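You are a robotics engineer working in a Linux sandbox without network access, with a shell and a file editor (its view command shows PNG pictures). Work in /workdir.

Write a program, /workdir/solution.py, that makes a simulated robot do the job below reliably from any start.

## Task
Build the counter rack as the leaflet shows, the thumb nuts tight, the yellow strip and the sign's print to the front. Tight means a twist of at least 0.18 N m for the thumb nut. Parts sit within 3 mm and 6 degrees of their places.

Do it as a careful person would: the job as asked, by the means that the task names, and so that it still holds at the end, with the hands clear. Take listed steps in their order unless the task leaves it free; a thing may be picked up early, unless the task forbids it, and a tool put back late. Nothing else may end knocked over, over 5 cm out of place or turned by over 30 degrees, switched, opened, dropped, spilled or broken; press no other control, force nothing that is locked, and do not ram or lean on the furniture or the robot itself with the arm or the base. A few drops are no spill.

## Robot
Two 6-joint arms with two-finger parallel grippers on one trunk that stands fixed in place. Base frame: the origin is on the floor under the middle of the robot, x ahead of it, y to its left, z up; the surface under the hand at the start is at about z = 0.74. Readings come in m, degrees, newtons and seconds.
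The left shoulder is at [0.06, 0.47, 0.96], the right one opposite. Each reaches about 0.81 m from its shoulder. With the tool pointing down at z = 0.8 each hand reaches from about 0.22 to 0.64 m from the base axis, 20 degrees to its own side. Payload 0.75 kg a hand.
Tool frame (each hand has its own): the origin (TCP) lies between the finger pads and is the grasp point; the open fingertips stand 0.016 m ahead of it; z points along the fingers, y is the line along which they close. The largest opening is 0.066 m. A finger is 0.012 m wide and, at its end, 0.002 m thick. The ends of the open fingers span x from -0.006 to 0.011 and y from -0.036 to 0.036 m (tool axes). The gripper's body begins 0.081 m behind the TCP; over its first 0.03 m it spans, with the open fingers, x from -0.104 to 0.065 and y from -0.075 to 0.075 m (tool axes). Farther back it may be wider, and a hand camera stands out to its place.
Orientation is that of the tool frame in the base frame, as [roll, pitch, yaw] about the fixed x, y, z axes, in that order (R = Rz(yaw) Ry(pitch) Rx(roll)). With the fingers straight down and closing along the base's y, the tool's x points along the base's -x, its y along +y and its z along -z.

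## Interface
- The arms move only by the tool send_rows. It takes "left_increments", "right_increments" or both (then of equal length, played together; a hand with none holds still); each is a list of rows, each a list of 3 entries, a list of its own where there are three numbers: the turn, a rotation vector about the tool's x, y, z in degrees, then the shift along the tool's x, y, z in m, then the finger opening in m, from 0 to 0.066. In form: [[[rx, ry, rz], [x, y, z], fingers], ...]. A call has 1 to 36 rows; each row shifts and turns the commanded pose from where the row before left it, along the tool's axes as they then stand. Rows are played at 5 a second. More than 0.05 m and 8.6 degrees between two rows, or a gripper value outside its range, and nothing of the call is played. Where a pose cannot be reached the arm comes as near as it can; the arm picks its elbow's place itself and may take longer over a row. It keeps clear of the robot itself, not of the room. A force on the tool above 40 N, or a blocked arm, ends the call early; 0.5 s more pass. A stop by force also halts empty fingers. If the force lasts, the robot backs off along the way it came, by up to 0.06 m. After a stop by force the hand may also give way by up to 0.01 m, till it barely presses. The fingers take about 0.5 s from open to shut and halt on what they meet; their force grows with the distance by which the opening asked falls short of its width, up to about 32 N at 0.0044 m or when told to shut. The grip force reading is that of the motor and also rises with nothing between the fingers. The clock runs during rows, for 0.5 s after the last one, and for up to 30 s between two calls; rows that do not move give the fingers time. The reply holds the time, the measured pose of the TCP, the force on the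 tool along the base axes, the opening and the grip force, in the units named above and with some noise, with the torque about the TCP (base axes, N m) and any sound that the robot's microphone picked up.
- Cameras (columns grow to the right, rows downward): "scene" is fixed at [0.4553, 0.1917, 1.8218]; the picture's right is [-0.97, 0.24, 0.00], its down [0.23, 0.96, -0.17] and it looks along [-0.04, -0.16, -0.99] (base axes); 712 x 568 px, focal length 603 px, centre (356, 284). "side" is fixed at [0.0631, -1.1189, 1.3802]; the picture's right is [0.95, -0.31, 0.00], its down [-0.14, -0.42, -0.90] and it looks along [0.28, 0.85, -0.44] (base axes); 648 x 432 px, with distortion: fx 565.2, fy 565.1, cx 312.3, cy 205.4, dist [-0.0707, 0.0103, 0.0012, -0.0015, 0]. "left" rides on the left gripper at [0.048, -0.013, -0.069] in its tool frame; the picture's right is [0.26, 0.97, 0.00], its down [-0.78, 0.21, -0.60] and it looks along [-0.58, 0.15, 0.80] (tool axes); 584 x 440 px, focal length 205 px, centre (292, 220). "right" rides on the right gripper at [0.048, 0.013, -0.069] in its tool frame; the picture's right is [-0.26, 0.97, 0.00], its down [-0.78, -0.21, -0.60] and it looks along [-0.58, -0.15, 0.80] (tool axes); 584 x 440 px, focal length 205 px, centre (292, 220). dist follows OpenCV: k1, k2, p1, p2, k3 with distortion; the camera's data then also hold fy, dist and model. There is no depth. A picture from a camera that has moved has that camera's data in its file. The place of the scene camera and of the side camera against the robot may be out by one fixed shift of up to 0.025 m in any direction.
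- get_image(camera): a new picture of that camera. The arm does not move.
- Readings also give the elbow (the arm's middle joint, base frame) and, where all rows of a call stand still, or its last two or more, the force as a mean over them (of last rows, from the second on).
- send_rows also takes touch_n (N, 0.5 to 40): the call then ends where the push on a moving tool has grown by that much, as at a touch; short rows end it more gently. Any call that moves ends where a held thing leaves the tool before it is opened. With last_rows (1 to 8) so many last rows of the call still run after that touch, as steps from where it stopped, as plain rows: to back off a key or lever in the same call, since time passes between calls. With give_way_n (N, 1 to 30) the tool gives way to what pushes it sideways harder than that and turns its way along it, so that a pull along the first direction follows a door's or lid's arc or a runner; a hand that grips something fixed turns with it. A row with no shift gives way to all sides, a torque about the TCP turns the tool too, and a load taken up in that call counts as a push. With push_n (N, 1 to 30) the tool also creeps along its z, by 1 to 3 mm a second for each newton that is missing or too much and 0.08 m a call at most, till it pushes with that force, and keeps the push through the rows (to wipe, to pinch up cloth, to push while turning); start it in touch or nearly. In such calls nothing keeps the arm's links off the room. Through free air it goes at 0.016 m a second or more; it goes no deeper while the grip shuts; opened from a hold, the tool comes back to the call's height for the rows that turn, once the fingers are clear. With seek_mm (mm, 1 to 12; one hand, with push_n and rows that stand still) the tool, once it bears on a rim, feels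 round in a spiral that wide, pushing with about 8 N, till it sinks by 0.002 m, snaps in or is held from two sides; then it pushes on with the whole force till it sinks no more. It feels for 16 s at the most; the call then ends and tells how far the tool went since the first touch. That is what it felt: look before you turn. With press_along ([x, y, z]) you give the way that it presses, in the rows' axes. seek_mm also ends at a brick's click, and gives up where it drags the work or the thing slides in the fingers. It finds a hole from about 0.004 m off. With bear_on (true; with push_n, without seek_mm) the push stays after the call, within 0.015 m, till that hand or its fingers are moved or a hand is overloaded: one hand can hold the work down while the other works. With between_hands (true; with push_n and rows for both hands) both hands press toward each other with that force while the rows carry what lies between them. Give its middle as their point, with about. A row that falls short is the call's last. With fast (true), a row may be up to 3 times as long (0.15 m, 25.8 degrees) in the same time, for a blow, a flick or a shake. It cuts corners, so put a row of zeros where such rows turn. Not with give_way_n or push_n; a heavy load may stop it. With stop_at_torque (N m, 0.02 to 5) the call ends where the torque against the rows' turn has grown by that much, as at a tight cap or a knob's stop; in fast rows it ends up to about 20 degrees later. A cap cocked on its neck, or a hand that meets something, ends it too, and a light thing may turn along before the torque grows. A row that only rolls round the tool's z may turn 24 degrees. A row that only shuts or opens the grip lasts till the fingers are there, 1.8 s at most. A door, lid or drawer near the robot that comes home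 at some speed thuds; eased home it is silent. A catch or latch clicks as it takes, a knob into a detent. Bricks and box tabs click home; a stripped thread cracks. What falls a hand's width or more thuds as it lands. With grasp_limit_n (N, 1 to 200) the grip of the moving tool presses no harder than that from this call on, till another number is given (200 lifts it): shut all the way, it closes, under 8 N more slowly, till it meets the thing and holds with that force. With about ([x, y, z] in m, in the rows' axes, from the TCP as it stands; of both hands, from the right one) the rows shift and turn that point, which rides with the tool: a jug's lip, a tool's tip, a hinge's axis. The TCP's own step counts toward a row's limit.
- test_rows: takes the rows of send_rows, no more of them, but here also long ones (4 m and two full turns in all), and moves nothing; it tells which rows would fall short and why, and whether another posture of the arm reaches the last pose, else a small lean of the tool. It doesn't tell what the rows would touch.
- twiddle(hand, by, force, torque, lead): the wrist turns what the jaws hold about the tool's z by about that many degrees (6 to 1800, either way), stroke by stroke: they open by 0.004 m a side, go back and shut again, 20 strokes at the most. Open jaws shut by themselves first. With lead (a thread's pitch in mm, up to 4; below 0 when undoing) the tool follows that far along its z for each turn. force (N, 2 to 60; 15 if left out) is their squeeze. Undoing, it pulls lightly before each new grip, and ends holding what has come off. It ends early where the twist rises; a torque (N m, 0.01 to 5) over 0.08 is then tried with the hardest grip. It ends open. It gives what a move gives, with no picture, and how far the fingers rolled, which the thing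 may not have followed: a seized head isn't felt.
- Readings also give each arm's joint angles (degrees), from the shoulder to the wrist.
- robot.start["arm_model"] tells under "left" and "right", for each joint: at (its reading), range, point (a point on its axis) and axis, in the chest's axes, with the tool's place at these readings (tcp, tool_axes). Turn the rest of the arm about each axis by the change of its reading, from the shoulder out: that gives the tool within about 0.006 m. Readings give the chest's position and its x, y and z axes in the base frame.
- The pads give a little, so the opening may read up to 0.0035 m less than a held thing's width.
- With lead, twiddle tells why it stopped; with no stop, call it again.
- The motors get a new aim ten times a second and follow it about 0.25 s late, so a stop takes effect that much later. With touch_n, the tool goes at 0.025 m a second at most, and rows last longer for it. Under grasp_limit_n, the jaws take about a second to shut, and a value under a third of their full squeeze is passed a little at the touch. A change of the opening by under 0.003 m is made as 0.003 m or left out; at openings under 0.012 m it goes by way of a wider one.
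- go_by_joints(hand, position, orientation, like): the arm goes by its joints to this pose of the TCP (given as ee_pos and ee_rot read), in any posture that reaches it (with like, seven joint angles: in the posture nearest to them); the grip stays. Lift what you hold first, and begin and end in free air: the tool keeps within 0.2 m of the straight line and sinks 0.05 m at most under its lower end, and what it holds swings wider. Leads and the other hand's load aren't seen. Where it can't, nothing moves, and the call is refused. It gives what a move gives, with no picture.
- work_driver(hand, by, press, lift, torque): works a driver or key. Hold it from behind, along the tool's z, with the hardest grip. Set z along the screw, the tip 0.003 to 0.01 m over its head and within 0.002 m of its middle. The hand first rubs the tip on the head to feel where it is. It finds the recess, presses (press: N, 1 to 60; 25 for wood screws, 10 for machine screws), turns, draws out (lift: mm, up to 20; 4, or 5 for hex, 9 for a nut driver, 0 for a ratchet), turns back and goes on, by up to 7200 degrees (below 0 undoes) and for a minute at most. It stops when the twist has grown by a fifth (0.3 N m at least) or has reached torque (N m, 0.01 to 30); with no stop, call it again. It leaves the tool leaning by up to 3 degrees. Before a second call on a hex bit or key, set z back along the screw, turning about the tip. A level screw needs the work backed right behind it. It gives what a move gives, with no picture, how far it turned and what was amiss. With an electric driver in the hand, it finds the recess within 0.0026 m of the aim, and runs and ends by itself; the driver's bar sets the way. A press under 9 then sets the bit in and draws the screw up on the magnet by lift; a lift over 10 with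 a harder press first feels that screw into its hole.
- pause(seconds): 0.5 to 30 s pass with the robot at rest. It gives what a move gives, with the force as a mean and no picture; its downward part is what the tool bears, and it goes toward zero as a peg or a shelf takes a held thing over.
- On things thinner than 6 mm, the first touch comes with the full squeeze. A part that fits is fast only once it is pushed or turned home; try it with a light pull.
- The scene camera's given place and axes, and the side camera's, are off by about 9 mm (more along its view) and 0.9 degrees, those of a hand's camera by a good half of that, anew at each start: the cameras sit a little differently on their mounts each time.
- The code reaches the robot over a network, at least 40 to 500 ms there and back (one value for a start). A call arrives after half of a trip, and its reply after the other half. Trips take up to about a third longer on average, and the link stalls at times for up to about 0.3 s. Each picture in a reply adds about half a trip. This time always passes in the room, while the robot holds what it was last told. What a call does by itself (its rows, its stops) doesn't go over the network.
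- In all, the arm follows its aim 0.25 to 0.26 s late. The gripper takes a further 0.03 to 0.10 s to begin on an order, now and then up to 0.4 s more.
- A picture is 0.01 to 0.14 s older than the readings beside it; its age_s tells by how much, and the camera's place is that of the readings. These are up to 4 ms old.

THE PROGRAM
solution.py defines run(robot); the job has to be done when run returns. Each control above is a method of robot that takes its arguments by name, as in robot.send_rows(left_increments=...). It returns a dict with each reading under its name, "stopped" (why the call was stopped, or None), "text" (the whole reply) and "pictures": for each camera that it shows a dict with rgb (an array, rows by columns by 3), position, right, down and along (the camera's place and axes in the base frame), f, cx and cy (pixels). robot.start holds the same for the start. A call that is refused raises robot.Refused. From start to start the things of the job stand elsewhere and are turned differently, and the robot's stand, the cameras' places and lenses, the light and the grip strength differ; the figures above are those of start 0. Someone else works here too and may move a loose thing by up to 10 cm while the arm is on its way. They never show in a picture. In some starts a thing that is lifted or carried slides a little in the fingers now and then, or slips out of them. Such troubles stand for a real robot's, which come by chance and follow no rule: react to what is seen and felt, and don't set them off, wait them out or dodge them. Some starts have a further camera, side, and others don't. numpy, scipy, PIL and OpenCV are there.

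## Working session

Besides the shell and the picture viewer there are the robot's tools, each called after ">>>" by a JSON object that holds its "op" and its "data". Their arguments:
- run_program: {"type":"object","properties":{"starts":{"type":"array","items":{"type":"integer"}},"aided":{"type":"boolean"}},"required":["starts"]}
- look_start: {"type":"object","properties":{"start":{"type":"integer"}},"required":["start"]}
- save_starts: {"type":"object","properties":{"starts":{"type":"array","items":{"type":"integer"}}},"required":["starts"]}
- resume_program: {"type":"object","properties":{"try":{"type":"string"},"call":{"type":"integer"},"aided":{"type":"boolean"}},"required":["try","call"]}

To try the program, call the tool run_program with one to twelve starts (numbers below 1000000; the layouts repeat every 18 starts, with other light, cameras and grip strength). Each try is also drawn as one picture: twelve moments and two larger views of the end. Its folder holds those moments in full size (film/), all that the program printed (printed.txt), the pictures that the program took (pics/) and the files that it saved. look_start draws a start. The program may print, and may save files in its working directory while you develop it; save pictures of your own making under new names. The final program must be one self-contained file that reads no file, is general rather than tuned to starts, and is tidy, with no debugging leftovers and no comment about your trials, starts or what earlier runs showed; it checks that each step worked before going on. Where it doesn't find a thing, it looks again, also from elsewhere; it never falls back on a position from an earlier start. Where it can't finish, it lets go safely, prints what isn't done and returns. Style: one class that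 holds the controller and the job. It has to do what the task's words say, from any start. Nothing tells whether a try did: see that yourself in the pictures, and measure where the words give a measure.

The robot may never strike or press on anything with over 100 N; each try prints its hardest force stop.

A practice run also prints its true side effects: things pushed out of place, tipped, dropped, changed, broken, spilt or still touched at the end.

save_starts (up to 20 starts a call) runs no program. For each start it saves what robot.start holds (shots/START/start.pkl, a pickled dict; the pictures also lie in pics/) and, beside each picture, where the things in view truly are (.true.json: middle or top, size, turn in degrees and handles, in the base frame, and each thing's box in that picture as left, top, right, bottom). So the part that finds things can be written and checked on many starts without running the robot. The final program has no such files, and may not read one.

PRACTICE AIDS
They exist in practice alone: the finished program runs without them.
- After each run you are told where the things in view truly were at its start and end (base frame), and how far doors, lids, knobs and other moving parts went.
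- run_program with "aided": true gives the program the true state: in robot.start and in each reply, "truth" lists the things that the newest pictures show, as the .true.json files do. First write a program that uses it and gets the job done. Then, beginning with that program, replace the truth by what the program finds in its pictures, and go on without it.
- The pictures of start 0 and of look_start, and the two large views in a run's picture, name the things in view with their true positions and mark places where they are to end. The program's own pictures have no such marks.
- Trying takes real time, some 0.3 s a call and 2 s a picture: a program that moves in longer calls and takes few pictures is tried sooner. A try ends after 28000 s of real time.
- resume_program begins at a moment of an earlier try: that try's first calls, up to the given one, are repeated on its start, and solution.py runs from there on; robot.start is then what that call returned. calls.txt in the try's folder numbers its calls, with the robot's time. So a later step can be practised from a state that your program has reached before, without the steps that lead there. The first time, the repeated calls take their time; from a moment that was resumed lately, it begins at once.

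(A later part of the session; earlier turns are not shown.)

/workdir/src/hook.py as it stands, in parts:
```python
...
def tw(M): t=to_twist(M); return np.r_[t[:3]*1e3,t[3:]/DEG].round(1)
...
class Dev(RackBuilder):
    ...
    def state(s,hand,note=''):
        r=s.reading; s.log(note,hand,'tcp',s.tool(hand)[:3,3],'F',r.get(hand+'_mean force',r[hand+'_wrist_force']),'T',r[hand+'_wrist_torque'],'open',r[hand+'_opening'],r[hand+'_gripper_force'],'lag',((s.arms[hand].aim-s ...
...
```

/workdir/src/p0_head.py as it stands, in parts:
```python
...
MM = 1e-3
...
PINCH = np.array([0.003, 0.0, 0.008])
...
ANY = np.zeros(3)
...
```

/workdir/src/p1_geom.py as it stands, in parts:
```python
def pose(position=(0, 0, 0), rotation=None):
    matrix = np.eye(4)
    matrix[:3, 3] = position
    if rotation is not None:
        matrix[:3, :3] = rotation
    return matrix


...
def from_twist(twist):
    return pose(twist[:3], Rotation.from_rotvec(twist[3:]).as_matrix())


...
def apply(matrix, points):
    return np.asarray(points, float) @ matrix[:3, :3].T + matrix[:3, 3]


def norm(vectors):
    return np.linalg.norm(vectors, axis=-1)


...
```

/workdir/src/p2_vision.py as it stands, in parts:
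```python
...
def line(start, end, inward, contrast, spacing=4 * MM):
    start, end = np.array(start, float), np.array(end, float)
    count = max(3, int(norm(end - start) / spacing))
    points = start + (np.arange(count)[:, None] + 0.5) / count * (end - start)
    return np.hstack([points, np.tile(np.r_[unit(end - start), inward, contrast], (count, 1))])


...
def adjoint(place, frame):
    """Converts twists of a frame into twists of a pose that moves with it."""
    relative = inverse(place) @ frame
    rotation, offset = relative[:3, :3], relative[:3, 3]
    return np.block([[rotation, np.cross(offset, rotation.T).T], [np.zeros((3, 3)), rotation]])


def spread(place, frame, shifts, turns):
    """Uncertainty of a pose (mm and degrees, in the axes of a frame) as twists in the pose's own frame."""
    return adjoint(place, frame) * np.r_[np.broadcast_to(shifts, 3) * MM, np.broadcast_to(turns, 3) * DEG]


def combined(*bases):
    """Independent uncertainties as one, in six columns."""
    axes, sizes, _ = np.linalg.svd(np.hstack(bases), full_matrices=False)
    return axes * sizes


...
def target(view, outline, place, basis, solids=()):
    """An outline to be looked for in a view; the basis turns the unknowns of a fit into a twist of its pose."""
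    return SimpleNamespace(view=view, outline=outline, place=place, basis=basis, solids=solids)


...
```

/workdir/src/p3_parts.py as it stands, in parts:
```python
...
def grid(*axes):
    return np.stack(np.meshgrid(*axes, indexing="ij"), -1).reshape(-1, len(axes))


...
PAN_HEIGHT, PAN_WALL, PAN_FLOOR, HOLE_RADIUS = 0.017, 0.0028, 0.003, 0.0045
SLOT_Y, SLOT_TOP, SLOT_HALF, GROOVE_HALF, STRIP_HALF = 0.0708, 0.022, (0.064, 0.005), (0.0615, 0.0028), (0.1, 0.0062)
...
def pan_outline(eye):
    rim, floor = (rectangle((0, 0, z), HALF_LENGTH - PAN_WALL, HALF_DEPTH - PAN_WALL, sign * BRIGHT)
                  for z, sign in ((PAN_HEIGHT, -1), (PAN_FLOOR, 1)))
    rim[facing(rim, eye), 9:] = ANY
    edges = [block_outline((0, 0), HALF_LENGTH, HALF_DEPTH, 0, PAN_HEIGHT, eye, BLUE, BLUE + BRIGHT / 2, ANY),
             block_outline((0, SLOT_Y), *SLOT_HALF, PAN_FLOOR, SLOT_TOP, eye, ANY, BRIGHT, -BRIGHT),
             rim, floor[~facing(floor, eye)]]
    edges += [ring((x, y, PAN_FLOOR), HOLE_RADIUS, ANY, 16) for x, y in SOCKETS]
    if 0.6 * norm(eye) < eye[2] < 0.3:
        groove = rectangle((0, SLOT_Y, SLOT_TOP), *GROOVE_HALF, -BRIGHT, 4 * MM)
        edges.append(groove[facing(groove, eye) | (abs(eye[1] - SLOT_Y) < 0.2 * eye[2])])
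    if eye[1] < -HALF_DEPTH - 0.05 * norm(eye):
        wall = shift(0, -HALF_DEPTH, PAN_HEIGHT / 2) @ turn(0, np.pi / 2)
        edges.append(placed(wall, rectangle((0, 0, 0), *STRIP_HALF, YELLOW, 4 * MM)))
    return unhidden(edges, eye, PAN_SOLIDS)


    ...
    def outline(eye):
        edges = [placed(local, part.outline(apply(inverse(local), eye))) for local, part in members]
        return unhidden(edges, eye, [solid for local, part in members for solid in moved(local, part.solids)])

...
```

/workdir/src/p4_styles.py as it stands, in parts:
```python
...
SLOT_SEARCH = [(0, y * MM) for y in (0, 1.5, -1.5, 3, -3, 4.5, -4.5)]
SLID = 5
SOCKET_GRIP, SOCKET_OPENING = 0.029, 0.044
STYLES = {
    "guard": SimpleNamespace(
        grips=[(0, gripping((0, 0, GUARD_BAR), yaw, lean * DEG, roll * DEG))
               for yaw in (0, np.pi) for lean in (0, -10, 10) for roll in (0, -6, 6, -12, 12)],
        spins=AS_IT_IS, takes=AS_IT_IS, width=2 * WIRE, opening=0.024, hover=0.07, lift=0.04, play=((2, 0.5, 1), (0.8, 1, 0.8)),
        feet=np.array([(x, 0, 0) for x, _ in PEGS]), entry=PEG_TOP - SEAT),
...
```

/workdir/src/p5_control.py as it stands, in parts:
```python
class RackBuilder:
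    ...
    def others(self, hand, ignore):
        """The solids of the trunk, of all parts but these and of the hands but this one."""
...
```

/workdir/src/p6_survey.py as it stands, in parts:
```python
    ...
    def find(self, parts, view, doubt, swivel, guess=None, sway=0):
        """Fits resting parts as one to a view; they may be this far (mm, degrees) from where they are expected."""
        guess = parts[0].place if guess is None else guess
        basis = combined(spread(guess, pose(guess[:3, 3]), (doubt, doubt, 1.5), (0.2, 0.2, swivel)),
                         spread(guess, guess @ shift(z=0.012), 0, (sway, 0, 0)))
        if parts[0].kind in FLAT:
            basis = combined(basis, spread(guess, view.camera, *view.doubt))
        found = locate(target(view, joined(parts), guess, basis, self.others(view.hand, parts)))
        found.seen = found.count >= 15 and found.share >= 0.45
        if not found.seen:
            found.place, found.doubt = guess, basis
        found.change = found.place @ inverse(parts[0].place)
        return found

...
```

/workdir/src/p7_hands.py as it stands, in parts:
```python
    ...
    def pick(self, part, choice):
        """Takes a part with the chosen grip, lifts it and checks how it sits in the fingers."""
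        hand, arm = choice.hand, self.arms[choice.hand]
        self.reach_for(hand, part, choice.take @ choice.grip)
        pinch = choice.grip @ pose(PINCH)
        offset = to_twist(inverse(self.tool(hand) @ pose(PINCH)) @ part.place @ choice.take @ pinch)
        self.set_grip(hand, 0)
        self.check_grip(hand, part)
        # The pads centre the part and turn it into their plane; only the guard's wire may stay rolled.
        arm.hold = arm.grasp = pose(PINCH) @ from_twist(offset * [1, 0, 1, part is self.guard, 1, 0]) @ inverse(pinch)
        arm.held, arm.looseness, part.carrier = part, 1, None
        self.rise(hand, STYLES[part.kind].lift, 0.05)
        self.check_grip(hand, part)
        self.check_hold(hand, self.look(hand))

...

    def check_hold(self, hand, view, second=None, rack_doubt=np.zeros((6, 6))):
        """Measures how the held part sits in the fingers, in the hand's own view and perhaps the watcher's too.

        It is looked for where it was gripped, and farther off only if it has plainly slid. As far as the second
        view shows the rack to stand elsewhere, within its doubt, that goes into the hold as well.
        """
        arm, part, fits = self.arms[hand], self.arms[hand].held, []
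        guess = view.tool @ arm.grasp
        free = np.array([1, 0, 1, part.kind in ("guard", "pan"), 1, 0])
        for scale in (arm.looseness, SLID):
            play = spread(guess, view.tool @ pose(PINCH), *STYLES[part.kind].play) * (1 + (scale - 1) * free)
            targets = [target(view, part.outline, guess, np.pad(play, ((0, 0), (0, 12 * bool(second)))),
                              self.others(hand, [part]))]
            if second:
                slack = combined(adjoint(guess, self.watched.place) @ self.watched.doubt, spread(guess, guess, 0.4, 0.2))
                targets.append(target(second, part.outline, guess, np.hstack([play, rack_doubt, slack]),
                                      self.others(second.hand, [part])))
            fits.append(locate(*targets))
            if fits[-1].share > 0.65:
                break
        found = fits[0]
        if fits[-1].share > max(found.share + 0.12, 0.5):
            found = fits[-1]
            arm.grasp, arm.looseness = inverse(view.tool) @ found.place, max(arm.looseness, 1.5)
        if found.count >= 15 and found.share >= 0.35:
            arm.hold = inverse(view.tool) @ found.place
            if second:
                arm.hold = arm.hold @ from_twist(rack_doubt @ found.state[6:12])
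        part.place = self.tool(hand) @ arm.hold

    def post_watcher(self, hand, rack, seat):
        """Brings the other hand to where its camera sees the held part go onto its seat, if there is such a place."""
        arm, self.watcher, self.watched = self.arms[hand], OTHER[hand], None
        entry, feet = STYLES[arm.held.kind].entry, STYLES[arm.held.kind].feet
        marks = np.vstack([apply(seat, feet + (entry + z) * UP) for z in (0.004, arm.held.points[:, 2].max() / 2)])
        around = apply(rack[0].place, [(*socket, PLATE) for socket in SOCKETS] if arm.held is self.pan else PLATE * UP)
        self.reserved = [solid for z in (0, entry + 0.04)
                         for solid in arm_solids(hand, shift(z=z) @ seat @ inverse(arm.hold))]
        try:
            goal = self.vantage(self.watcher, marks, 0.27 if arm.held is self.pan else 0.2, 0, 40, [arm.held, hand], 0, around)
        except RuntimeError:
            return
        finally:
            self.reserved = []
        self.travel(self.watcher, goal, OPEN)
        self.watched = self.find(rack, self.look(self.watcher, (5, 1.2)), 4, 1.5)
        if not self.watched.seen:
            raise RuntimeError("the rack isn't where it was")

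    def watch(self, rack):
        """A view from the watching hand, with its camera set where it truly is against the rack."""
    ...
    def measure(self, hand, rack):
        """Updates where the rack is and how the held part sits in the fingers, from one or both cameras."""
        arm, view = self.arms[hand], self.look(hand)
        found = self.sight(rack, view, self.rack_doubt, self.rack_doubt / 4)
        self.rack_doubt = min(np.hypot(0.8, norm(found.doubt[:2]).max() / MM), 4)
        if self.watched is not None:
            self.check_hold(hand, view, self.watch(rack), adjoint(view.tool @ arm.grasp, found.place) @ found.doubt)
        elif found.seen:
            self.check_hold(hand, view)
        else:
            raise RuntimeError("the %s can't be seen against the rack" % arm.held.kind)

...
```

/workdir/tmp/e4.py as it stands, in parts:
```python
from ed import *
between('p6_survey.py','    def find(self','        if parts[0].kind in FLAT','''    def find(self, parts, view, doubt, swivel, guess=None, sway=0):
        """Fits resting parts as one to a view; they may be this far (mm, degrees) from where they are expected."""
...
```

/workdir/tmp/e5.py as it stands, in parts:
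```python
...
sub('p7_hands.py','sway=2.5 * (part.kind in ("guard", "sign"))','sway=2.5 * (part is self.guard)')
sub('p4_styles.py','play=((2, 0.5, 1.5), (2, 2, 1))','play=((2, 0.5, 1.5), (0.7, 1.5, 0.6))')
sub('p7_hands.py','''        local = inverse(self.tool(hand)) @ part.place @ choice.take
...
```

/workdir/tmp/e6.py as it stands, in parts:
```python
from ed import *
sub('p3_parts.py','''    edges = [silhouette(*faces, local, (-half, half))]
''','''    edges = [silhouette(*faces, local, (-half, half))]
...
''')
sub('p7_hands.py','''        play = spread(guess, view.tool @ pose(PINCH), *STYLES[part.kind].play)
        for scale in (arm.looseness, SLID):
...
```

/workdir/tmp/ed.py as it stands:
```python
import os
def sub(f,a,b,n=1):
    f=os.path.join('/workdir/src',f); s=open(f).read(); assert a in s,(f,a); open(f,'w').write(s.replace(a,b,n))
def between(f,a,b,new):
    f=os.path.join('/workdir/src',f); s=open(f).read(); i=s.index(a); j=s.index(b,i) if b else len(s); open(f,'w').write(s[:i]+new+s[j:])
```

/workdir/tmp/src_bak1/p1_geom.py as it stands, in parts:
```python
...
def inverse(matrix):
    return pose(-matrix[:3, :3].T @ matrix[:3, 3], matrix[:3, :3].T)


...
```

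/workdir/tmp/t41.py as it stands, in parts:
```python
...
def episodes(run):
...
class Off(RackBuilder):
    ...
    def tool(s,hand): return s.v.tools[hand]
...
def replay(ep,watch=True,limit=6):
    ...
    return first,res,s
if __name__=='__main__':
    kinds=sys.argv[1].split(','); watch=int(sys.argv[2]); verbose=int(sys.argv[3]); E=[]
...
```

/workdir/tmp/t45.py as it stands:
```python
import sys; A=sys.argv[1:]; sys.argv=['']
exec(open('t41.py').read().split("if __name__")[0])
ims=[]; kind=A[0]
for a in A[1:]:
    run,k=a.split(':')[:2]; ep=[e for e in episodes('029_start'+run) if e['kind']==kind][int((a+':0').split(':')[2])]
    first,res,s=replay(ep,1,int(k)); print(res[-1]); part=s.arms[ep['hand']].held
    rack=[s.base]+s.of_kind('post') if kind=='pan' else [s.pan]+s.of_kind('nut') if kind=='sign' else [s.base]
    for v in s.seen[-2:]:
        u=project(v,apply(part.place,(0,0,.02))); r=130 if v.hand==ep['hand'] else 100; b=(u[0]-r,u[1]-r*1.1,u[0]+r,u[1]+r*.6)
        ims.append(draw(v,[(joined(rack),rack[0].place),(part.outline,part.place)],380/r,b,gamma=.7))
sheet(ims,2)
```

View /workdir/tmp/a.png

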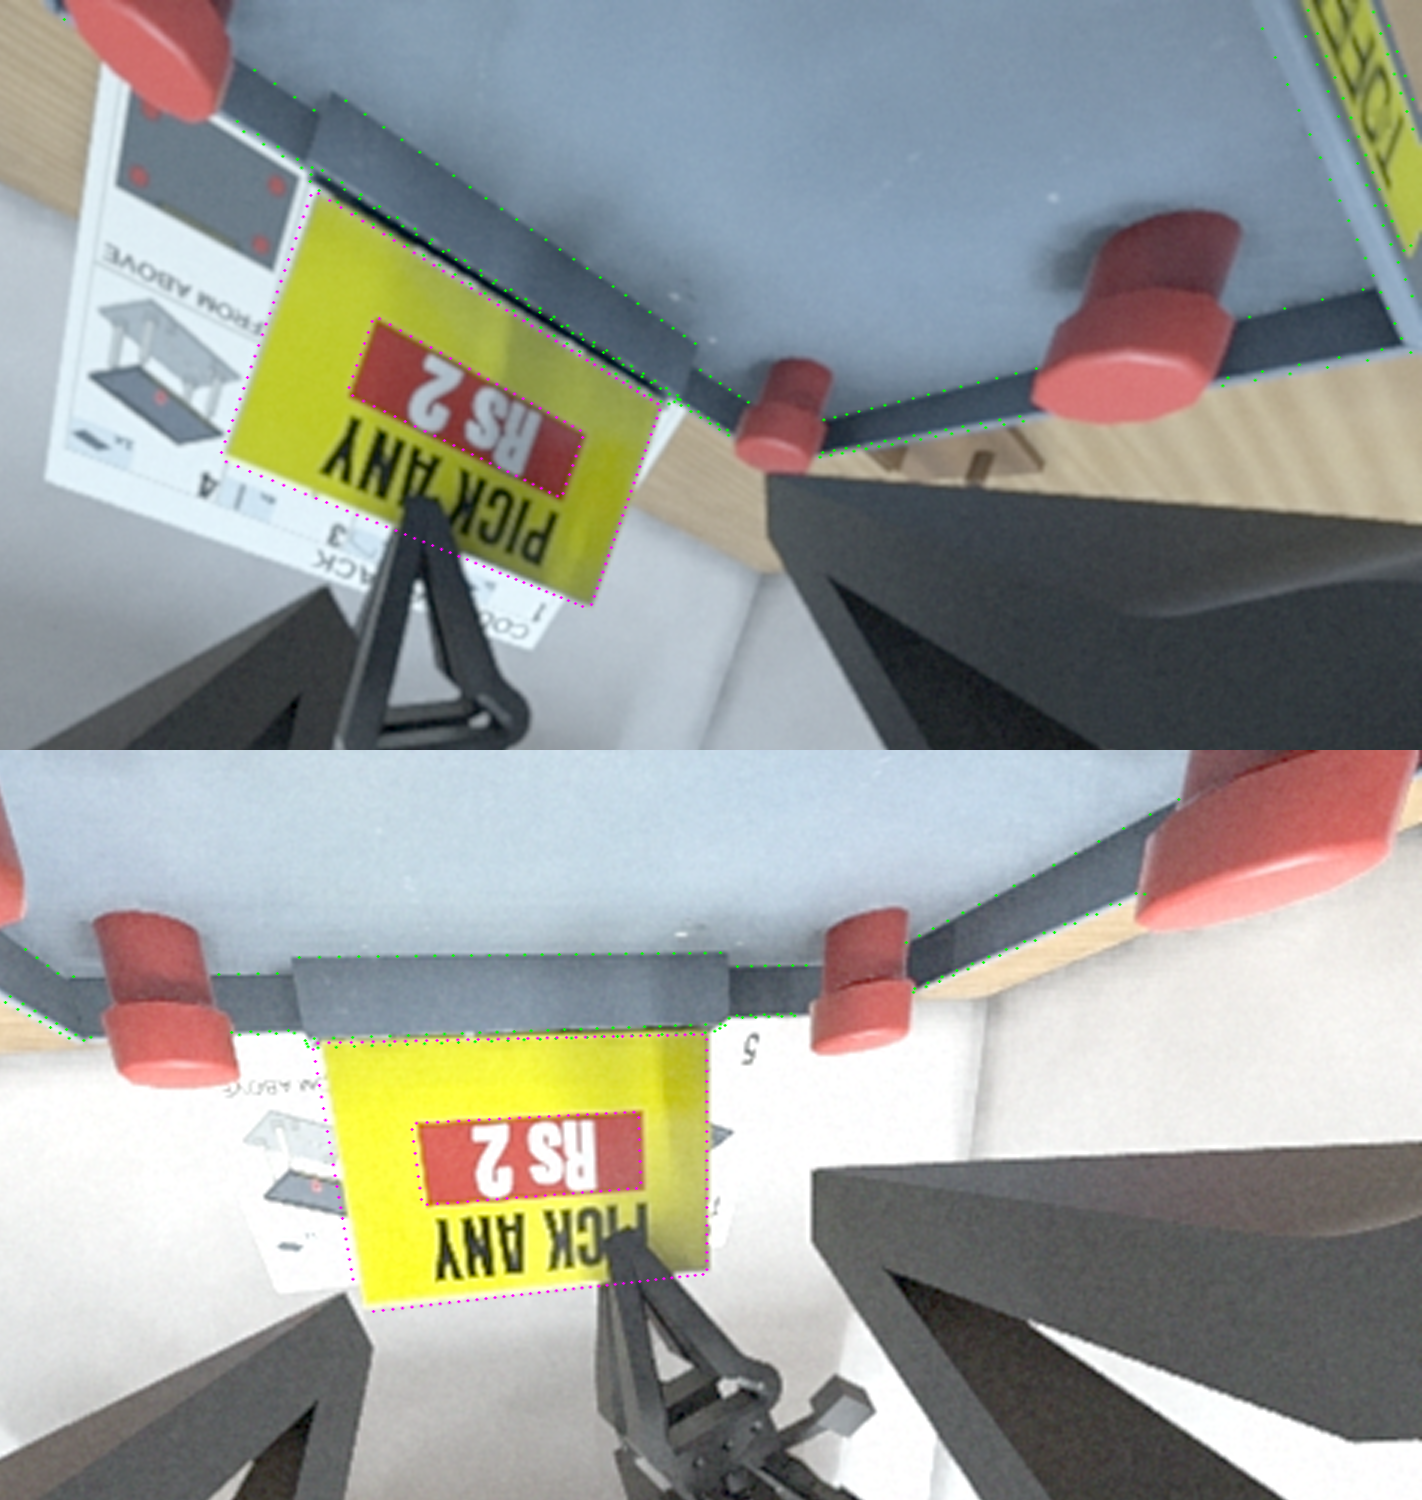

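```bash
cd /workdir/tmp; cat > e7.py <<'E'
from ed import *
sub('p3_parts.py','''    if 0.6 * norm(eye) < eye[2] < 0.3:
''','''    if eye[2] < 0.3:
        edges += [line((x, y, PAN_FLOOR), (x, y, SLOT_TOP), (-x, 0, 0), ANY, 2 * MM)
                  for x, y in grid((-1, 1), (-1, 1)) * SLOT_HALF + (0, SLOT_Y)]
    if 0.6 * norm(eye) < eye[2] < 0.3:
''')
sub('p7_hands.py','''            self.check_hold(hand, view, self.watch(rack), adjoint(view.tool @ arm.grasp, found.place) @ found.doubt)
''','''            held = view.tool @ arm.grasp
            doubt = combined(adjoint(held, found.place) @ found.doubt, spread(held, held, OWN, 0.2))
            self.check_hold(hand, view, self.watch(rack), doubt)
''')
sub('p7_hands.py','spread(guess, guess, 0.4, 0.2))','spread(guess, guess, WAT, 0.2))')
s=open('t41.py').read()
s=s.replace("NUTS=1\n","NUTS=1;OWN=(1,.5,1);WAT=.4\n")
open('t41.py','w').write(s)
E
python3 e7.py; python3 t41.py sign 1 1 > o1.txt 2>&1 & python3 t41.py sign 1 1 NUTS=0 > o2.txt; wait; paste <(cut -c1-70 o1.txt) <(cut -c1-68 o2.txt); tail -qn1 o1.txt o2.txt
```

```text
029_start21 sign first [-1.21 -0.4  -0.02 -0.39  0.05 -0.07]	029_start21 sign first [-1.21 -0.4  -0.02 -0.39  0.05 -0.07]
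    678 [0.2 1.4 1.2] [ 1.2 -1.4 -0.1] 2 1 0.08 False	    678 [-0.5  1.2  1.2] [ 1.4 -1.4 -0.2] 2 1 0.08 False
    683 [ 0.9  2.2 -0.2] [-0.7  0.2  0.3] 1 1 0.026 False	    683 [ 0.2  2.2 -0.3] [-0.4  0.1  0.2] 1 1 0.026 False
    688 [ 1.1  3.2 -0.5] [0.4 0.7 0.3] 2 1 0.025 False	    688 [ 0.5  3.1 -0.4] [0.7 0.6 0.2] 2 1 0.025 False
    695 [0.8 2.9 0.1] [0.6 0.3 1.2] 2 2 0.029 False	    695 [0.3 2.8 0.1] [0.8 0.3 1.1] 2 2 0.029 False
029_start23 sign first [-2.65 -0.47 -0.36 -0.54  0.32  0.17]	029_start23 sign first [-2.65 -0.47 -0.36 -0.54  0.32  0.17]
    639 [ 0.2  0.6 -0. ] [ 1.8 -0.6 -0.6] 2 0 0.083 False	    639 [-1.3  1.1 -0. ] [ 1.9 -0.8 -0.4] 2 0 0.083 False
    644 [0.5 1.2 0.7] [-1.   0.3 -0.1] 1 1 0.023 False	    644 [-0.1  1.1  1. ] [-0.7  0.2 -0.1] 1 1 0.023 False
    649 [0.4 0.7 1.3] [-0.8 -0.1  0.3] 0 1 0.024 False	    649 [-0.7  0.7  1.3] [-0.3 -0.2  0.2] 0 1 0.024 False
    653 [0.8 1.9 1. ] [ 0.1 -0.   0.9] 1 1 0.026 False	    653 [-0.6  0.8  1.3] [ 0.8 -0.1  1.4] 1 1 0.026 False
029_start30 sign first [ 0.47  0.23  0.66  0.   -0.71  0.01]	029_start30 sign first [ 0.47  0.23  0.66  0.   -0.71  0.01]
    748 [-1.1  0.8  1. ] [ 3.9  3.6 -0.8] 6 0 0.074 False	    748 [-2.1  1.4  0.7] [ 3.7  3.5 -0.7] 6 0 0.074 False
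    753 [-1.1  1.2 -0.3] [ 2.5  0.  -0.2] 3 1 0.024 False	    753 [-2.   1.4 -0.5] [ 2.5  0.  -0.2] 3 1 0.024 False
    756 [-0.7  1.   0.6] [-0.2  0.3  0.2] 1 1 0.027 False	    756 [-1.5  1.3  0.3] [-0.2  0.4  0.1] 1 1 0.027 False
    760 [-0.8  0.3  0.5] [ 0.3  0.1 -0.1] 1 1 0.003 False	    760 [-1.2 -0.   0.5] [0.6 0.  0.1] 1 1 0.003 False
029_start31 sign first [ 0.06  0.01 -0.18  0.14 -0.39 -0.11]	029_start31 sign first [ 0.06  0.01 -0.18  0.14 -0.39 -0.11]
    906 [ 1.1 -0.2  0.2] [-0.5  1.6 -1. ] 2 -1 0.07 False	    906 [-1.  -0.4  0.7] [-0.1  1.4 -0.9] 2 -1 0.07 False
    910 [ 0.8 -0.1  0.7] [0.  0.1 0.4] 0 0 0.025 False	    910 [-0.5  0.3  0.9] [-0.3 -0.2  0.4] 0 0 0.025 False
    913 [ 0.4  0.7 -0. ] [ 1.  -0.1 -0. ] 1 0 0.028 False	    913 [-1.3  0.9  0.2] [ 1.1 -0.2  0.4] 1 0 0.028 False
    916 [-0.4 -1.4  1.2] [ 2.2 -0.8 -0.1] 2 0 0.028 False	    916 [-0.8  0.4  0.7] [ 1.6 -1.3  0. ] 2 0 0.028 False
029_start33 sign first [-2.66 -0.86 -1.08 -0.64  0.74  0.26]	029_start33 sign first [-2.66 -0.86 -1.08 -0.64  0.74  0.26]
    970 [ 1.4 -0.9  0.3] [ 1.8 -1.9 -0.6] 2 0 0.083 False	    970 [ 0.9 -0.3  0.7] [ 1.7 -1.7 -0.6] 2 0 0.083 False
    978 [ 0.  -0.5  1. ] [1.2 0.8 0.4] 1 1 0.022 False	    978 [ 1.3 -0.7  0.9] [ 1.2  0.6 -0.6] 1 1 0.022 False
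    983 [ 0.8 -1.3  0.8] [1.7 0.2 1. ] 1 2 0.025 False	    983 [ 0.2 -0.5  0.8] [1.4 0.2 1.1] 1 2 0.025 False
    989 [ 0.2 -1.5  0.9] [ 2.7 -0.2  0.6] 2 1 0.027 False	    989 [ 0.1 -0.9  0.9] [ 2.4 -0.2  0.8] 2 1 0.027 False
['sign'] 20 mean [ 0.28  0.61  0.53 -0.15] rms [0.78 1.45 0.75 0.64] m	['sign'] 20 mean [-0.51  0.8   0.55 -0.19] rms [1.03 1.34 0.77 0.54]
['sign'] 20 mean [ 0.28  0.61  0.53 -0.15] rms [0.78 1.45 0.75 0.64] max [1.4 3.2 1.3 1.3]
['sign'] 20 mean [-0.51  0.8   0.55 -0.19] rms [1.03 1.34 0.77 0.54] max [2.1 3.1 1.3 1.1]
```

```bash
cd /workdir/tmp; cat > e8.py <<'E'
from ed import *
sub('p7_hands.py','''                slack = combined(adjoint(guess, self.watched.place) @ self.watched.doubt, spread(guess, guess, WAT, 0.2))
''','''                depth = np.r_[0.01 * apply(inverse(guess), second.camera[:3, 3]), 0, 0, 0][:, None]
                slack = combined(adjoint(guess, self.watched.place) @ self.watched.doubt, depth,
                                 spread(guess, guess, 0.3, 0.2))
''')
E
python3 e8.py; (python3 t41.py sign 1 1;python3 t41.py pan 1 1; python3 t41.py guard 1 0) > o1.txt 2>&1 & python3 t41.py post 1 1 > o2.txt; wait; cat o1.txt; tail -n1 o2.txt;  awk '/^029/{r=$1} /^   /{ l=$0; gsub(/[][]/," "); if ($2>1.5||$2<-1.5||$3>1.5||$3<-1.5||$4>3||$4<-3) print r,l}' o2.txt
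```

```text
029_start21 sign first [-1.21 -0.4  -0.02 -0.39  0.05 -0.07]
    678 [0.7 0.4 1.8] [ 1.5 -1.4 -0. ] 2 1 0.08 False
    683 [1.4 1.3 0.7] [-0.3  0.2  0.4] 1 1 0.026 False
    688 [1.3 2.5 0.4] [0.7 0.7 0.2] 2 1 0.025 False
    695 [1.3 2.  1.1] [0.9 0.2 1.3] 2 2 0.029 False
029_start23 sign first [-2.65 -0.47 -0.36 -0.54  0.32  0.17]
    639 [0.4 0.1 0.3] [ 2.  -0.7 -0.6] 2 0 0.083 False
    644 [0.9 0.1 1.2] [-0.7  0.3 -0.1] 1 1 0.023 False
    649 [0.7 0.2 1.6] [ 0.2 -0.   0.2] 0 1 0.024 False
    653 [1.1 1.2 1.3] [ 0.3 -0.   0.9] 1 1 0.026 False
029_start30 sign first [ 0.47  0.23  0.66  0.   -0.71  0.01]
    748 [-0.7  0.2  1.2] [ 4.1  3.6 -0.5] 6 0 0.074 False
    753 [-0.9  0.9  0.1] [ 2.5  0.2 -0.1] 3 1 0.024 False
    756 [-0.   0.4  1.1] [-0.2  0.5  0.5] 1 1 0.027 False
    760 [-0.6  0.1  1.1] [ 0.4  0.1 -0. ] 1 1 0.003 False
029_start31 sign first [ 0.06  0.01 -0.18  0.14 -0.39 -0.11]
    906 [ 1.3 -0.5  0.4] [-0.3  1.6 -0.8] 2 -1 0.07 False
    910 [ 1.5 -0.4  1.2] [-0.   0.4  0.6] 0 0 0.025 False
    913 [0.4 0.4 0.7] [ 0.5 -0.   0.3] 1 0 0.028 False
    916 [ 0.9 -0.5  0.9] [ 1.7 -1.  -0.4] 2 0 0.028 False
029_start33 sign first [-2.66 -0.86 -1.08 -0.64  0.74  0.26]
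    970 [ 0.9 -1.4  0.8] [ 2.  -1.9 -0.8] 2 0 0.083 False
    978 [1.  0.1 1.5] [1.1 0.4 0.4] 1 1 0.022 False
    983 [ 1.1 -1.   1.1] [ 1.5 -0.   0.7] 1 2 0.025 False
    989 [ 0.8 -1.5  1.3] [ 2.4 -0.4  0.4] 2 1 0.027 False
['sign'] 20 mean [ 0.68  0.23  0.99 -0.2 ] rms [0.97 1.02 1.08 0.54] max [1.5 2.5 1.8 1.1]
029_start21 pan first [  1.56  -2.05 -11.89  -8.11   0.42   0.26]
    258 [ 0.5 -0.9 -1.4] [-4.6  1.2 -0.1] 5 0 0.165 False
    263 [ 1.4 -0.6 -0.9] [ 0.8  0.1 -0.3] 1 0 0.158 False
    268 [ 2.5 -1.   0.2] [ 0.2 -0.2  0.1] 0 0 0.156 False
    272 [ 2.5 -1.1  0.1] [ 0.4 -0.4  0. ] 0 1 0.141 False
029_start23 pan first [-0.51  0.02 -1.98 -1.76  0.54  0.29]
    245 [-0.5 -0.6  0.6] [-1.   0.7  0.2] 1 0 0.176 False
    249 [1.  0.4 0.6] [-0.5 -0.2 -0.3] 0 0 0.156 False
    252 [-1.8  1.3  0.2] [-0.1 -0.3 -0.8] 1 -1 0.159 False
    258 [-0.5  0.9 -0.3] [-0.1 -0.4 -0.3] 1 0 0.158 False
029_start30 pan first [ 2.08 -0.43 -3.58 -1.43 -0.34  0.46]
    252 [-2.1 -0.5 -0.4] [-1.2 -0.7 -0.3] 1 -1 0.171 False
    258 [ 1.7 -0.6  0.2] [-0.  -0.5  0.1] 0 0 0.159 False
    262 [ 1.  -0.5  0.5] [ 0.3  0.1 -0.4] 0 -1 0.157 False
    265 [ 0.6  0.  -0.5] [ 0.3  0.2 -0.4] 1 -1 0.157 False
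029_start31 pan first [-0.32 -0.57 -3.21 -1.54  0.19  0.2 ]
    323 [-0.6 -1.3 -0.9] [-1.2  0.6 -0.4] 1 0 0.173 False
    328 [-0.1 -0.6 -1.3] [-0.4 -0.7 -0.5] 1 0 0.157 False
    333 [-1.1  0.2 -2. ] [ 0.   0.2 -0.1] 0 0 0.161 False
    337 [-3.   1.4 -4. ] [ 0.5  0.4 -0. ] 0 0 0.141 False
029_start33 pan first [ 1.76 -0.58 -2.05 -0.82 -0.17  0.36]
    501 [ 0.4 -0.6 -0.3] [-1.5  1.   0.2] 2 0 0.174 False
    507 [ 1.1  0.6 -0.5] [ 0.  -0.4 -0. ] 0 0 0.159 False
    511 [1.3 0.6 1. ] [ 0.2 -0.  -0.5] 0 -1 0.157 False
    515 [1.4 0.4 0.2] [ 0.  -0.2 -0.5] 0 -1 0.158 False
['pan'] 20 mean [ 0.28 -0.12 -0.45  0.1 ] rms [1.48 0.79 1.19 0.41] max [3.  1.4 4.  0.7]
['guard'] 26 mean [ 0.4  -0.08  0.73  0.12] rms [0.68 0.51 2.41 0.62] max [1.3 1.1 6.4 1.5]
['post'] 72 mean [ 0.51  0.63 -0.89 -0.08] rms [1.03 1.09 1.66 0.51] max [4.3 4.8 4.4 1.6]
029_start21     226 [-0.2 -0.3 -3.1] [ 0.2 -0.3 29.9] 2 75 0.069 False
029_start21     231 [ 0.2 -0.7 -3.7] [ 0.4 -1.1 29.9] 1 75 0.042 False
029_start30     195 [ 0.3  2.3 -1.4] [  0.6   0.4 -89.8] 1 -45 0.045 False
029_start30     198 [-0.3  2.1 -1.3] [  1.2   0.4 -89.9] 1 -45 0.044 False
029_start30     224 [1.1 1.6 0.6] [  0.9   0.8 -30. ] 1 45 0.068 False
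029_start30     230 [ 0.6  0.3 -4.4] [ -0.3  -1.1 -30.1] 1 44 0.044 False
029_start30     234 [-0.1  0.6 -4.3] [  0.8  -0.1 -30.1] 1 45 0.016 False
029_start31     179 [ 4.2  1.8 -1.3] [ -0.1  -0.6 -30.4] 1 90 0.066 False
029_start31     186 [ 2.   1.2 -0.2] [  0.2  -0.1 -30.1] 1 90 0.044 False
029_start31     252 [ 0.4  1.4 -3.8] [  0.4  -0.5 -45.3] 0 1 0.072 False
029_start31     256 [-0.1  2.3 -0.4] [  0.2  -0.2 -44.9] 0 1 0.043 False
029_start31     264 [-0.4  1.8 -1.9] [ -0.2  -0.2 -45. ] 1 1 0.016 False
029_start31     287 [ 0.6  0.6 -3.1] [ -1.   -0.1 -74.7] 1 1 0.042 False
029_start31     296 [ 2.5  1.8 -0.7] [ -0.1   0.  -75.2] 1 1 0.044 False
029_start33     139 [ 4.3  4.8 -1.7] [ -0.3  -0.2 -30.3] 0 121 0.072 False
029_start33     431 [ 0.   1.3 -3.1] [ -0.   -0.3 -30. ] 0 16 0.044 False
029_start33     435 [-0.2  1.6 -0.3] [ -0.1  -0.1 -30. ] 1 16 0.043 False
```

```bash
cd /workdir/tmp; grep -A4 "029_start33" o2.txt | head -6; grep -A4 "029_start31" o2.txt | head -5; sed -i 's/r=130 if v.hand==ep\[.hand.\] else 100; b=.*$/r=190 if v.hand==ep["hand"] else 130; b=(u[0]-r,u[1]-r*.8,u[0]+r,u[1]+r*.6)/' t45.py; python3 t45.py post 33:2 31:2
```

```text
029_start33 post first [-0.57 -0.31  0.84 -0.17  0.16  0.08]
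    139 [ 4.3  4.8 -1.7] [ -0.3  -0.2 -30.3] 0 121 0.072 False
    145 [-0.5  0.2  1. ] [  0.2   0.  -29.6] 1 122 0.045 False
    152 [-0.4  0.7  0.9] [  0.6  -0.1 -29.9] 0 121 0.045 False
    155 [-0.4 -0.3  0.8] [  0.8  -0.3 -29.7] 1 122 0.038 False
029_start33 post first [ 0.91  0.58  1.25  0.27 -0.27 -0.09]
029_start31 post first [-1.25 -0.07  1.21 -0.24  0.31  0.12]
    179 [ 4.2  1.8 -1.3] [ -0.1  -0.6 -30.4] 1 90 0.066 False
    186 [ 2.   1.2 -0.2] [  0.2  -0.1 -30.1] 1 90 0.044 False
    189 [ 0.3  0.4 -1.1] [ -0.   -1.6 -29.6] 2 90 0.038 False
    192 [ 0.1 -0.3  0.5] [ -0.5  -1.9 -29.6] 2 90 0.056 False
(145, array([-0.5,  0.2,  1. ]), array([  0.2,   0. , -29.6]), 1, 122, 0.045, np.False_)
(186, array([ 2. ,  1.2, -0.2]), array([  0.2,  -0.1, -30.1]), 1, 90, 0.044, np.False_)
```

View /workdir/tmp/a.png

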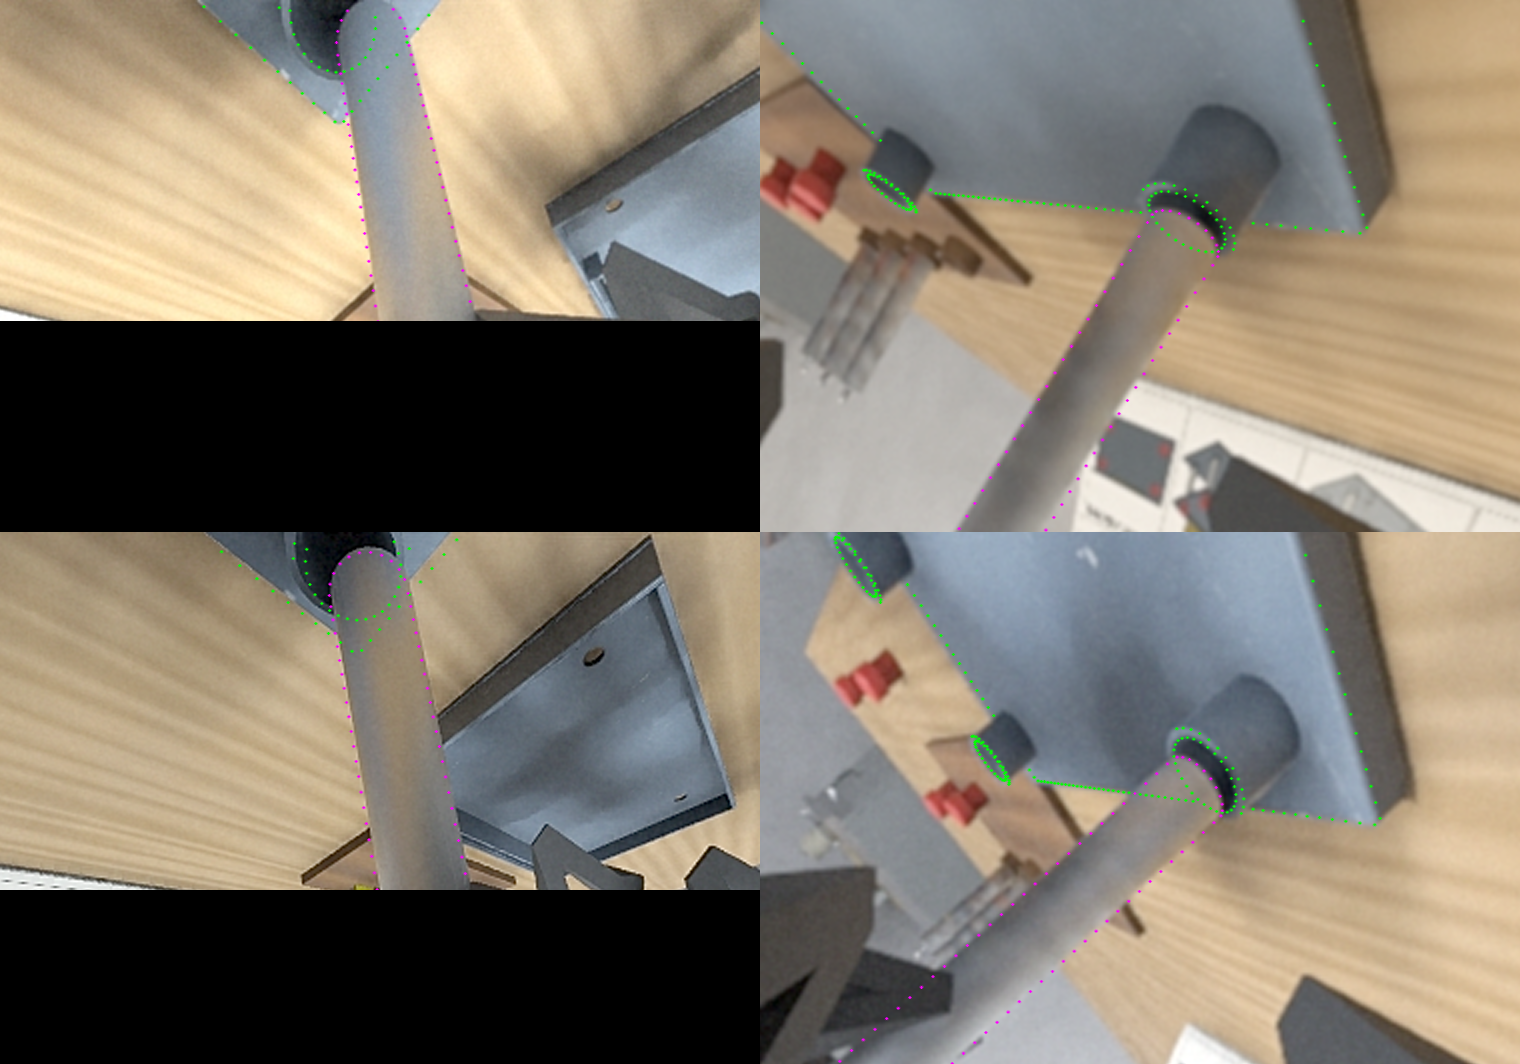

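```bash
cd /workdir/tmp; cat > t49.py <<'E'
import sys; A=sys.argv[1:]; sys.argv=['']
exec(open('t41.py').read().split("if __name__")[0])
_l=locate
def locate(*t):
    f=_l(*t); print('     ',t[0].view.n,t[0].view.hand,len(t),t[0].outline.__name__,f.count,round(f.share,2),round(f.strain,1),tw(inverse(t[0].place)@f.place).round(1),(norm(f.doubt[:3])*1e3).round(1)); return f
for a in A[1:]:
    run,k,i=a.split(':'); ep=[e for e in episodes('029_start'+run) if e['kind']==A[0]][int(i)]
    first,res,s=replay(ep,1,int(k)); print(res[-1])
E
python3 t49.py post 31:3:0 33:2:0; python3 t49.py guard 29:2:0
```

```text
      174 right 1 post_outline 62 0.75 1.7 [-1.2 -0.1  1.2 -0.2  0.3  0.1] [0.7 0.2 0.9]
      176 left 1 base_outline 143 0.64 1.1 [ 3.4 -1.3  2.6 -1.1 -0.5 -0.4] [0.9 0.4 0.4]
      178 right 1 base_outline 8 0.8 0.6 [ 2.1 -1.  -0.3 -0.  -0.1 -0. ] [1.6 1.9 2. ]
      179 left 1 base_outline 158 0.71 0.8 [-0.2  0.1  0.1 -0.1  0.1  0. ] [0.6 0.3 0.3]
      178 right 2 post_outline 111 0.74 1.9 [-0.9  0.   1.5 -0.2  0.4  0.1] [0.3 0.1 0.3]
      185 right 1 base_outline 14 0.74 0.8 [ 2.5 -1.  -0.6 -0.2  0.   0.1] [1.1 1.5 1.8]
      186 left 1 base_outline 135 0.66 1.0 [-0.5 -0.4  0.4 -0.2  0.1 -0.1] [0.5 0.3 0.3]
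      185 right 2 post_outline 124 0.76 1.8 [-0.8  0.3  1.5 -0.   0.4 -0. ] [0.3 0.1 0.3]
      188 right 1 base_outline 20 0.83 1.1 [ 2.1 -0.3 -0.9 -0.3 -0.  -0.2] [1.2 1.7 1.8]
      189 left 1 base_outline 126 0.65 0.2 [-0.  -0.1  0.1 -0.   0.  -0. ] [0.5 0.3 0.3]
      188 right 2 post_outline 102 0.72 2.2 [ 4.2  0.1  1.4 -0.  -2.3 -0. ] [0.9 0.2 0.4]
(189, array([ 0.3,  0.4, -1.1]), array([ -0. ,  -1.6, -29.6]), 2, 90, 0.038, np.False_)
      129 right 1 post_outline 63 0.75 0.9 [-0.6 -0.3  0.8 -0.2  0.2  0.1] [0.4 0.2 0.6]
      136 left 1 base_outline 129 0.67 1.2 [-4.2 -1.5 -6.5 -0.6  0.8  1. ] [0.6 0.5 0.4]
      138 right 1 base_outline 10 1.0 0.9 [ 3.4  1.1 -0.6 -0.1 -0.1 -0.1] [1.3 1.7 2.1]
      139 left 1 base_outline 136 0.72 0.6 [-0.4 -0.  -0.1  0.   0.1  0. ] [0.5 0.4 0.3]
      138 right 2 post_outline 127 0.82 1.8 [-0.2 -0.4  1.4 -0.2 -0.1  0.1] [0.4 0.1 0.3]
      144 right 1 base_outline 20 0.95 1.3 [ 4.1  2.  -0.5 -0.2 -0.1  0.4] [1.  1.3 1.9]
      145 left 1 base_outline 119 0.61 0.6 [ 0.1  0.1  0.3 -0.1  0.  -0. ] [0.5 0.4 0.3]
      144 right 2 post_outline 133 0.84 2.2 [-0.1 -0.4  1.3 -0.2 -0.4  0.1] [0.4 0.1 0.3]
(145, array([-0.5,  0.2,  1. ]), array([  0.2,   0. , -29.6]), 1, 122, 0.045, np.False_)
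      129 left 1 outline 189 0.73 1.4 [-1.  -0.8  0.9 -0.   0.4  0.2] [0.1 0.2 0.4]
      129 left 1 guard_outline 69 0.71 0.9 [-0.2 -0.2  0.1 -0.2 -0.   0.2] [0.4 0.5 1.4]
      135 left 1 guard_outline 53 0.8 0.7 [ 0.4  0.   0.1 -0.   0.4  0.4] [0.2 0.5 0.9]
      137 right 1 base_outline 266 0.75 0.7 [-0.4  1.2 -0.6  0.4  0.3  0.4] [0.2 0.7 0.5]
      139 left 1 base_outline 129 0.91 0.5 [-0.1  1.6  0.3  0.1  0.1  0.2] [0.2 0.2 0.4]
      140 right 1 base_outline 253 0.79 0.9 [-0.2 -0.  -0.3 -0.2  0.   0.1] [0.2 0.6 0.4]
      139 left 2 guard_outline 113 0.58 2.0 [ 0.1 -0.9 -0.9 -0.2  0.5  0.6] [0.3 0.6 0.8]
      139 left 2 guard_outline 135 0.65 1.4 [-0.9  0.2 -5.   0.3  1.5  0.3] [0.3 0.8 1.3]
      144 left 1 base_outline 115 0.88 0.2 [ 0.3 -0.1  0.   0.   0.   0. ] [0.2 0.2 0.4]
      145 right 1 base_outline 205 0.72 1.1 [-0.1 -0.3 -0.1 -0.2 -0.   0.1] [0.2 0.6 0.4]
      144 left 2 guard_outline 103 0.61 2.3 [ 2.8  0.  -0.   0.  -1.8 -0.9] [0.4 0.6 0.8]
      144 left 2 guard_outline 115 0.72 1.7 [ 4.2  1.6 -2.7  2.4 -2.4  0.3] [0.5 0.8 1.4]
(145, array([-0.4, -0.5,  5. ]), array([ 5.5,  2. , -3.2]), 6, -3, 0.035, np.False_)
```

```bash
cd /workdir/tmp; cat > e9.py <<'E'
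from ed import *
between('p7_hands.py','    def check_hold(','    def post_watcher','''    def check_hold(self, hand, view, second=None, rack_doubt=None):
        """Measures how the held part sits in the fingers, in the hand's own view and perhaps the watcher's too.

        It is looked for where it was gripped, and farther off only if it has plainly slid along the pads. As far
        as the second view shows the rack to stand elsewhere, within its doubt, that goes into the hold as well.
        """
        arm, part, fits = self.arms[hand], self.arms[hand].held, []
        guess, screens = view.tool @ arm.grasp, self.others(hand, [part])
        play = spread(guess, view.tool @ pose(PINCH), *STYLES[part.kind].play)
        for basis in (play, play * SLID):
            targets = [target(view, part.outline, guess, np.pad(basis, ((0, 0), (0, 12 if second else 0))), screens)]
            if second:
                depth = np.r_[0.01 * apply(inverse(guess), second.camera[:3, 3]), 0, 0, 0][:, None]
                slack = combined(adjoint(guess, self.watched.place) @ self.watched.doubt, depth,
                                 spread(guess, guess, 0.3, 0.2))
                targets.append(target(second, part.outline, guess, np.hstack([basis, rack_doubt, slack]),
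                                      self.others(second.hand, [part])))
            fits.append(locate(*targets))
            if fits[0].share > 0.7:
                break
        found = fits[0]
        if fits[-1].merit > 1.25 * found.merit and fits[-1].share > 0.5:
            found = fits[-1]
            arm.grasp = arm.grasp @ from_twist(basis @ (found.state[:6] * ALONG_PADS))
        if found.count >= 15 and found.share >= 0.35:
            arm.hold = inverse(view.tool) @ found.place
            if second:
                arm.hold = arm.hold @ from_twist(rack_doubt @ found.state[6:12])
        part.place = self.tool(hand) @ arm.hold

''')
sub('p4_styles.py','SLID = 5\n','ALONG_PADS, SLID = np.array([1, 0, 1, 0, 1, 0]), np.array([4, 1, 4, 2, 4, 1])\n')
sub('p7_hands.py','''        arm.hold = arm.grasp = pose(PINCH) @ from_twist(offset * [1, 0, 1, part is self.guard, 1, 0]) @ inverse(pinch)
        arm.held, arm.looseness, part.carrier = part, 1, None
''','''        offset *= ALONG_PADS + np.eye(6)[3] * (part is self.guard)
        arm.hold = arm.grasp = pose(PINCH) @ from_twist(offset) @ inverse(pinch)
        arm.held, part.carrier = part, None
''')
sub('p7_hands.py','spread(held, held, OWN, 0.2)','spread(held, held, (1, 0.5, 1), 0.2)')
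sub('p6_survey.py','found.seen = found.count >= 15 and found.share >= 0.45','found.seen = found.count >= 8 and found.share >= (0.45 if found.count >= 15 else 0.7)')
E
python3 e9.py; (python3 t41.py sign 1 0;python3 t41.py pan 1 0; python3 t41.py guard 1 1) > o1.txt 2>&1 & python3 t41.py post 1 1 > o2.txt; wait; grep -E "True|\['" o1.txt; tail -n1 o2.txt;  awk '/^029/{r=$1} /^   /{ l=$0; gsub(/[][]/," "); if ($2>1.5||$2<-1.5||$3>1.5||$3<-1.5||$4>3.5||$4<-3.5||$NF=="True") print r,l}' o2.txt
```

```text
['sign'] 20 mean [ 0.68  0.23  0.99 -0.2 ] rms [0.97 1.02 1.08 0.54] max [1.5 2.5 1.8 1.1]
['pan'] 20 mean [ 0.28 -0.12 -0.45  0.1 ] rms [1.48 0.79 1.19 0.41] max [3.  1.4 4.  0.7]
    122 [ 1.1 -0.7 -0.6] [-1.5 -2.  -0.4] 1 0 0.038 True
    126 [-0.2  0.3 -0.6] [ 1.  -2.1 -0. ] 1 0 0.016 True
    145 [-0.4  0.1  1.8] [ 6.5  0.5 -2. ] 6 -3 0.035 True
    151 [-0.8  0.6  0.8] [ 8.7  1.2 -3.1] 9 -3 0.036 True
    155 [-0.4  0.8  1.5] [ 9.   1.1 -2. ] 8 -2 0.037 True
    114 [ 1.2  0.2 -2. ] [-1.  -1.6 -0.2] 0 0 0.016 True
['guard'] 26 mean [ 0.41 -0.08  0.24  0.34] rms [0.69 0.52 1.58 0.83] max [1.3 1.1 5.7 1.9]
['post'] 72 mean [ 0.38  0.55 -0.83 -0.08] rms [0.74 0.91 1.64 0.51] max [2.5 2.3 4.4 1.6]
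029_start21     231 [ 0.2 -0.7 -3.7] [ 0.4 -1.1 29.9] 1 75 0.042 False
029_start30     195 [ 0.3  2.3 -1.4] [  0.6   0.4 -89.8] 1 -45 0.045 False
029_start30     198 [-0.3  2.1 -1.3] [  1.2   0.4 -89.9] 1 -45 0.044 False
029_start30     224 [1.1 1.6 0.6] [  0.9   0.8 -30. ] 1 45 0.068 False
029_start30     230 [ 0.6  0.3 -4.4] [ -0.3  -1.1 -30.1] 1 44 0.044 False
029_start30     234 [-0.1  0.6 -4.3] [  0.8  -0.1 -30.1] 1 45 0.016 False
029_start31     252 [ 0.4  1.4 -3.8] [  0.4  -0.5 -45.3] 0 1 0.072 False
029_start31     256 [-0.1  2.3 -0.4] [  0.2  -0.2 -44.9] 0 1 0.043 False
029_start31     264 [-0.4  1.8 -1.9] [ -0.2  -0.2 -45. ] 1 1 0.016 False
029_start31     296 [ 2.5  1.8 -0.7] [ -0.1   0.  -75.2] 1 1 0.044 False
029_start33     435 [-0.2  1.6 -0.3] [ -0.1  -0.1 -30. ] 1 16 0.043 False
```

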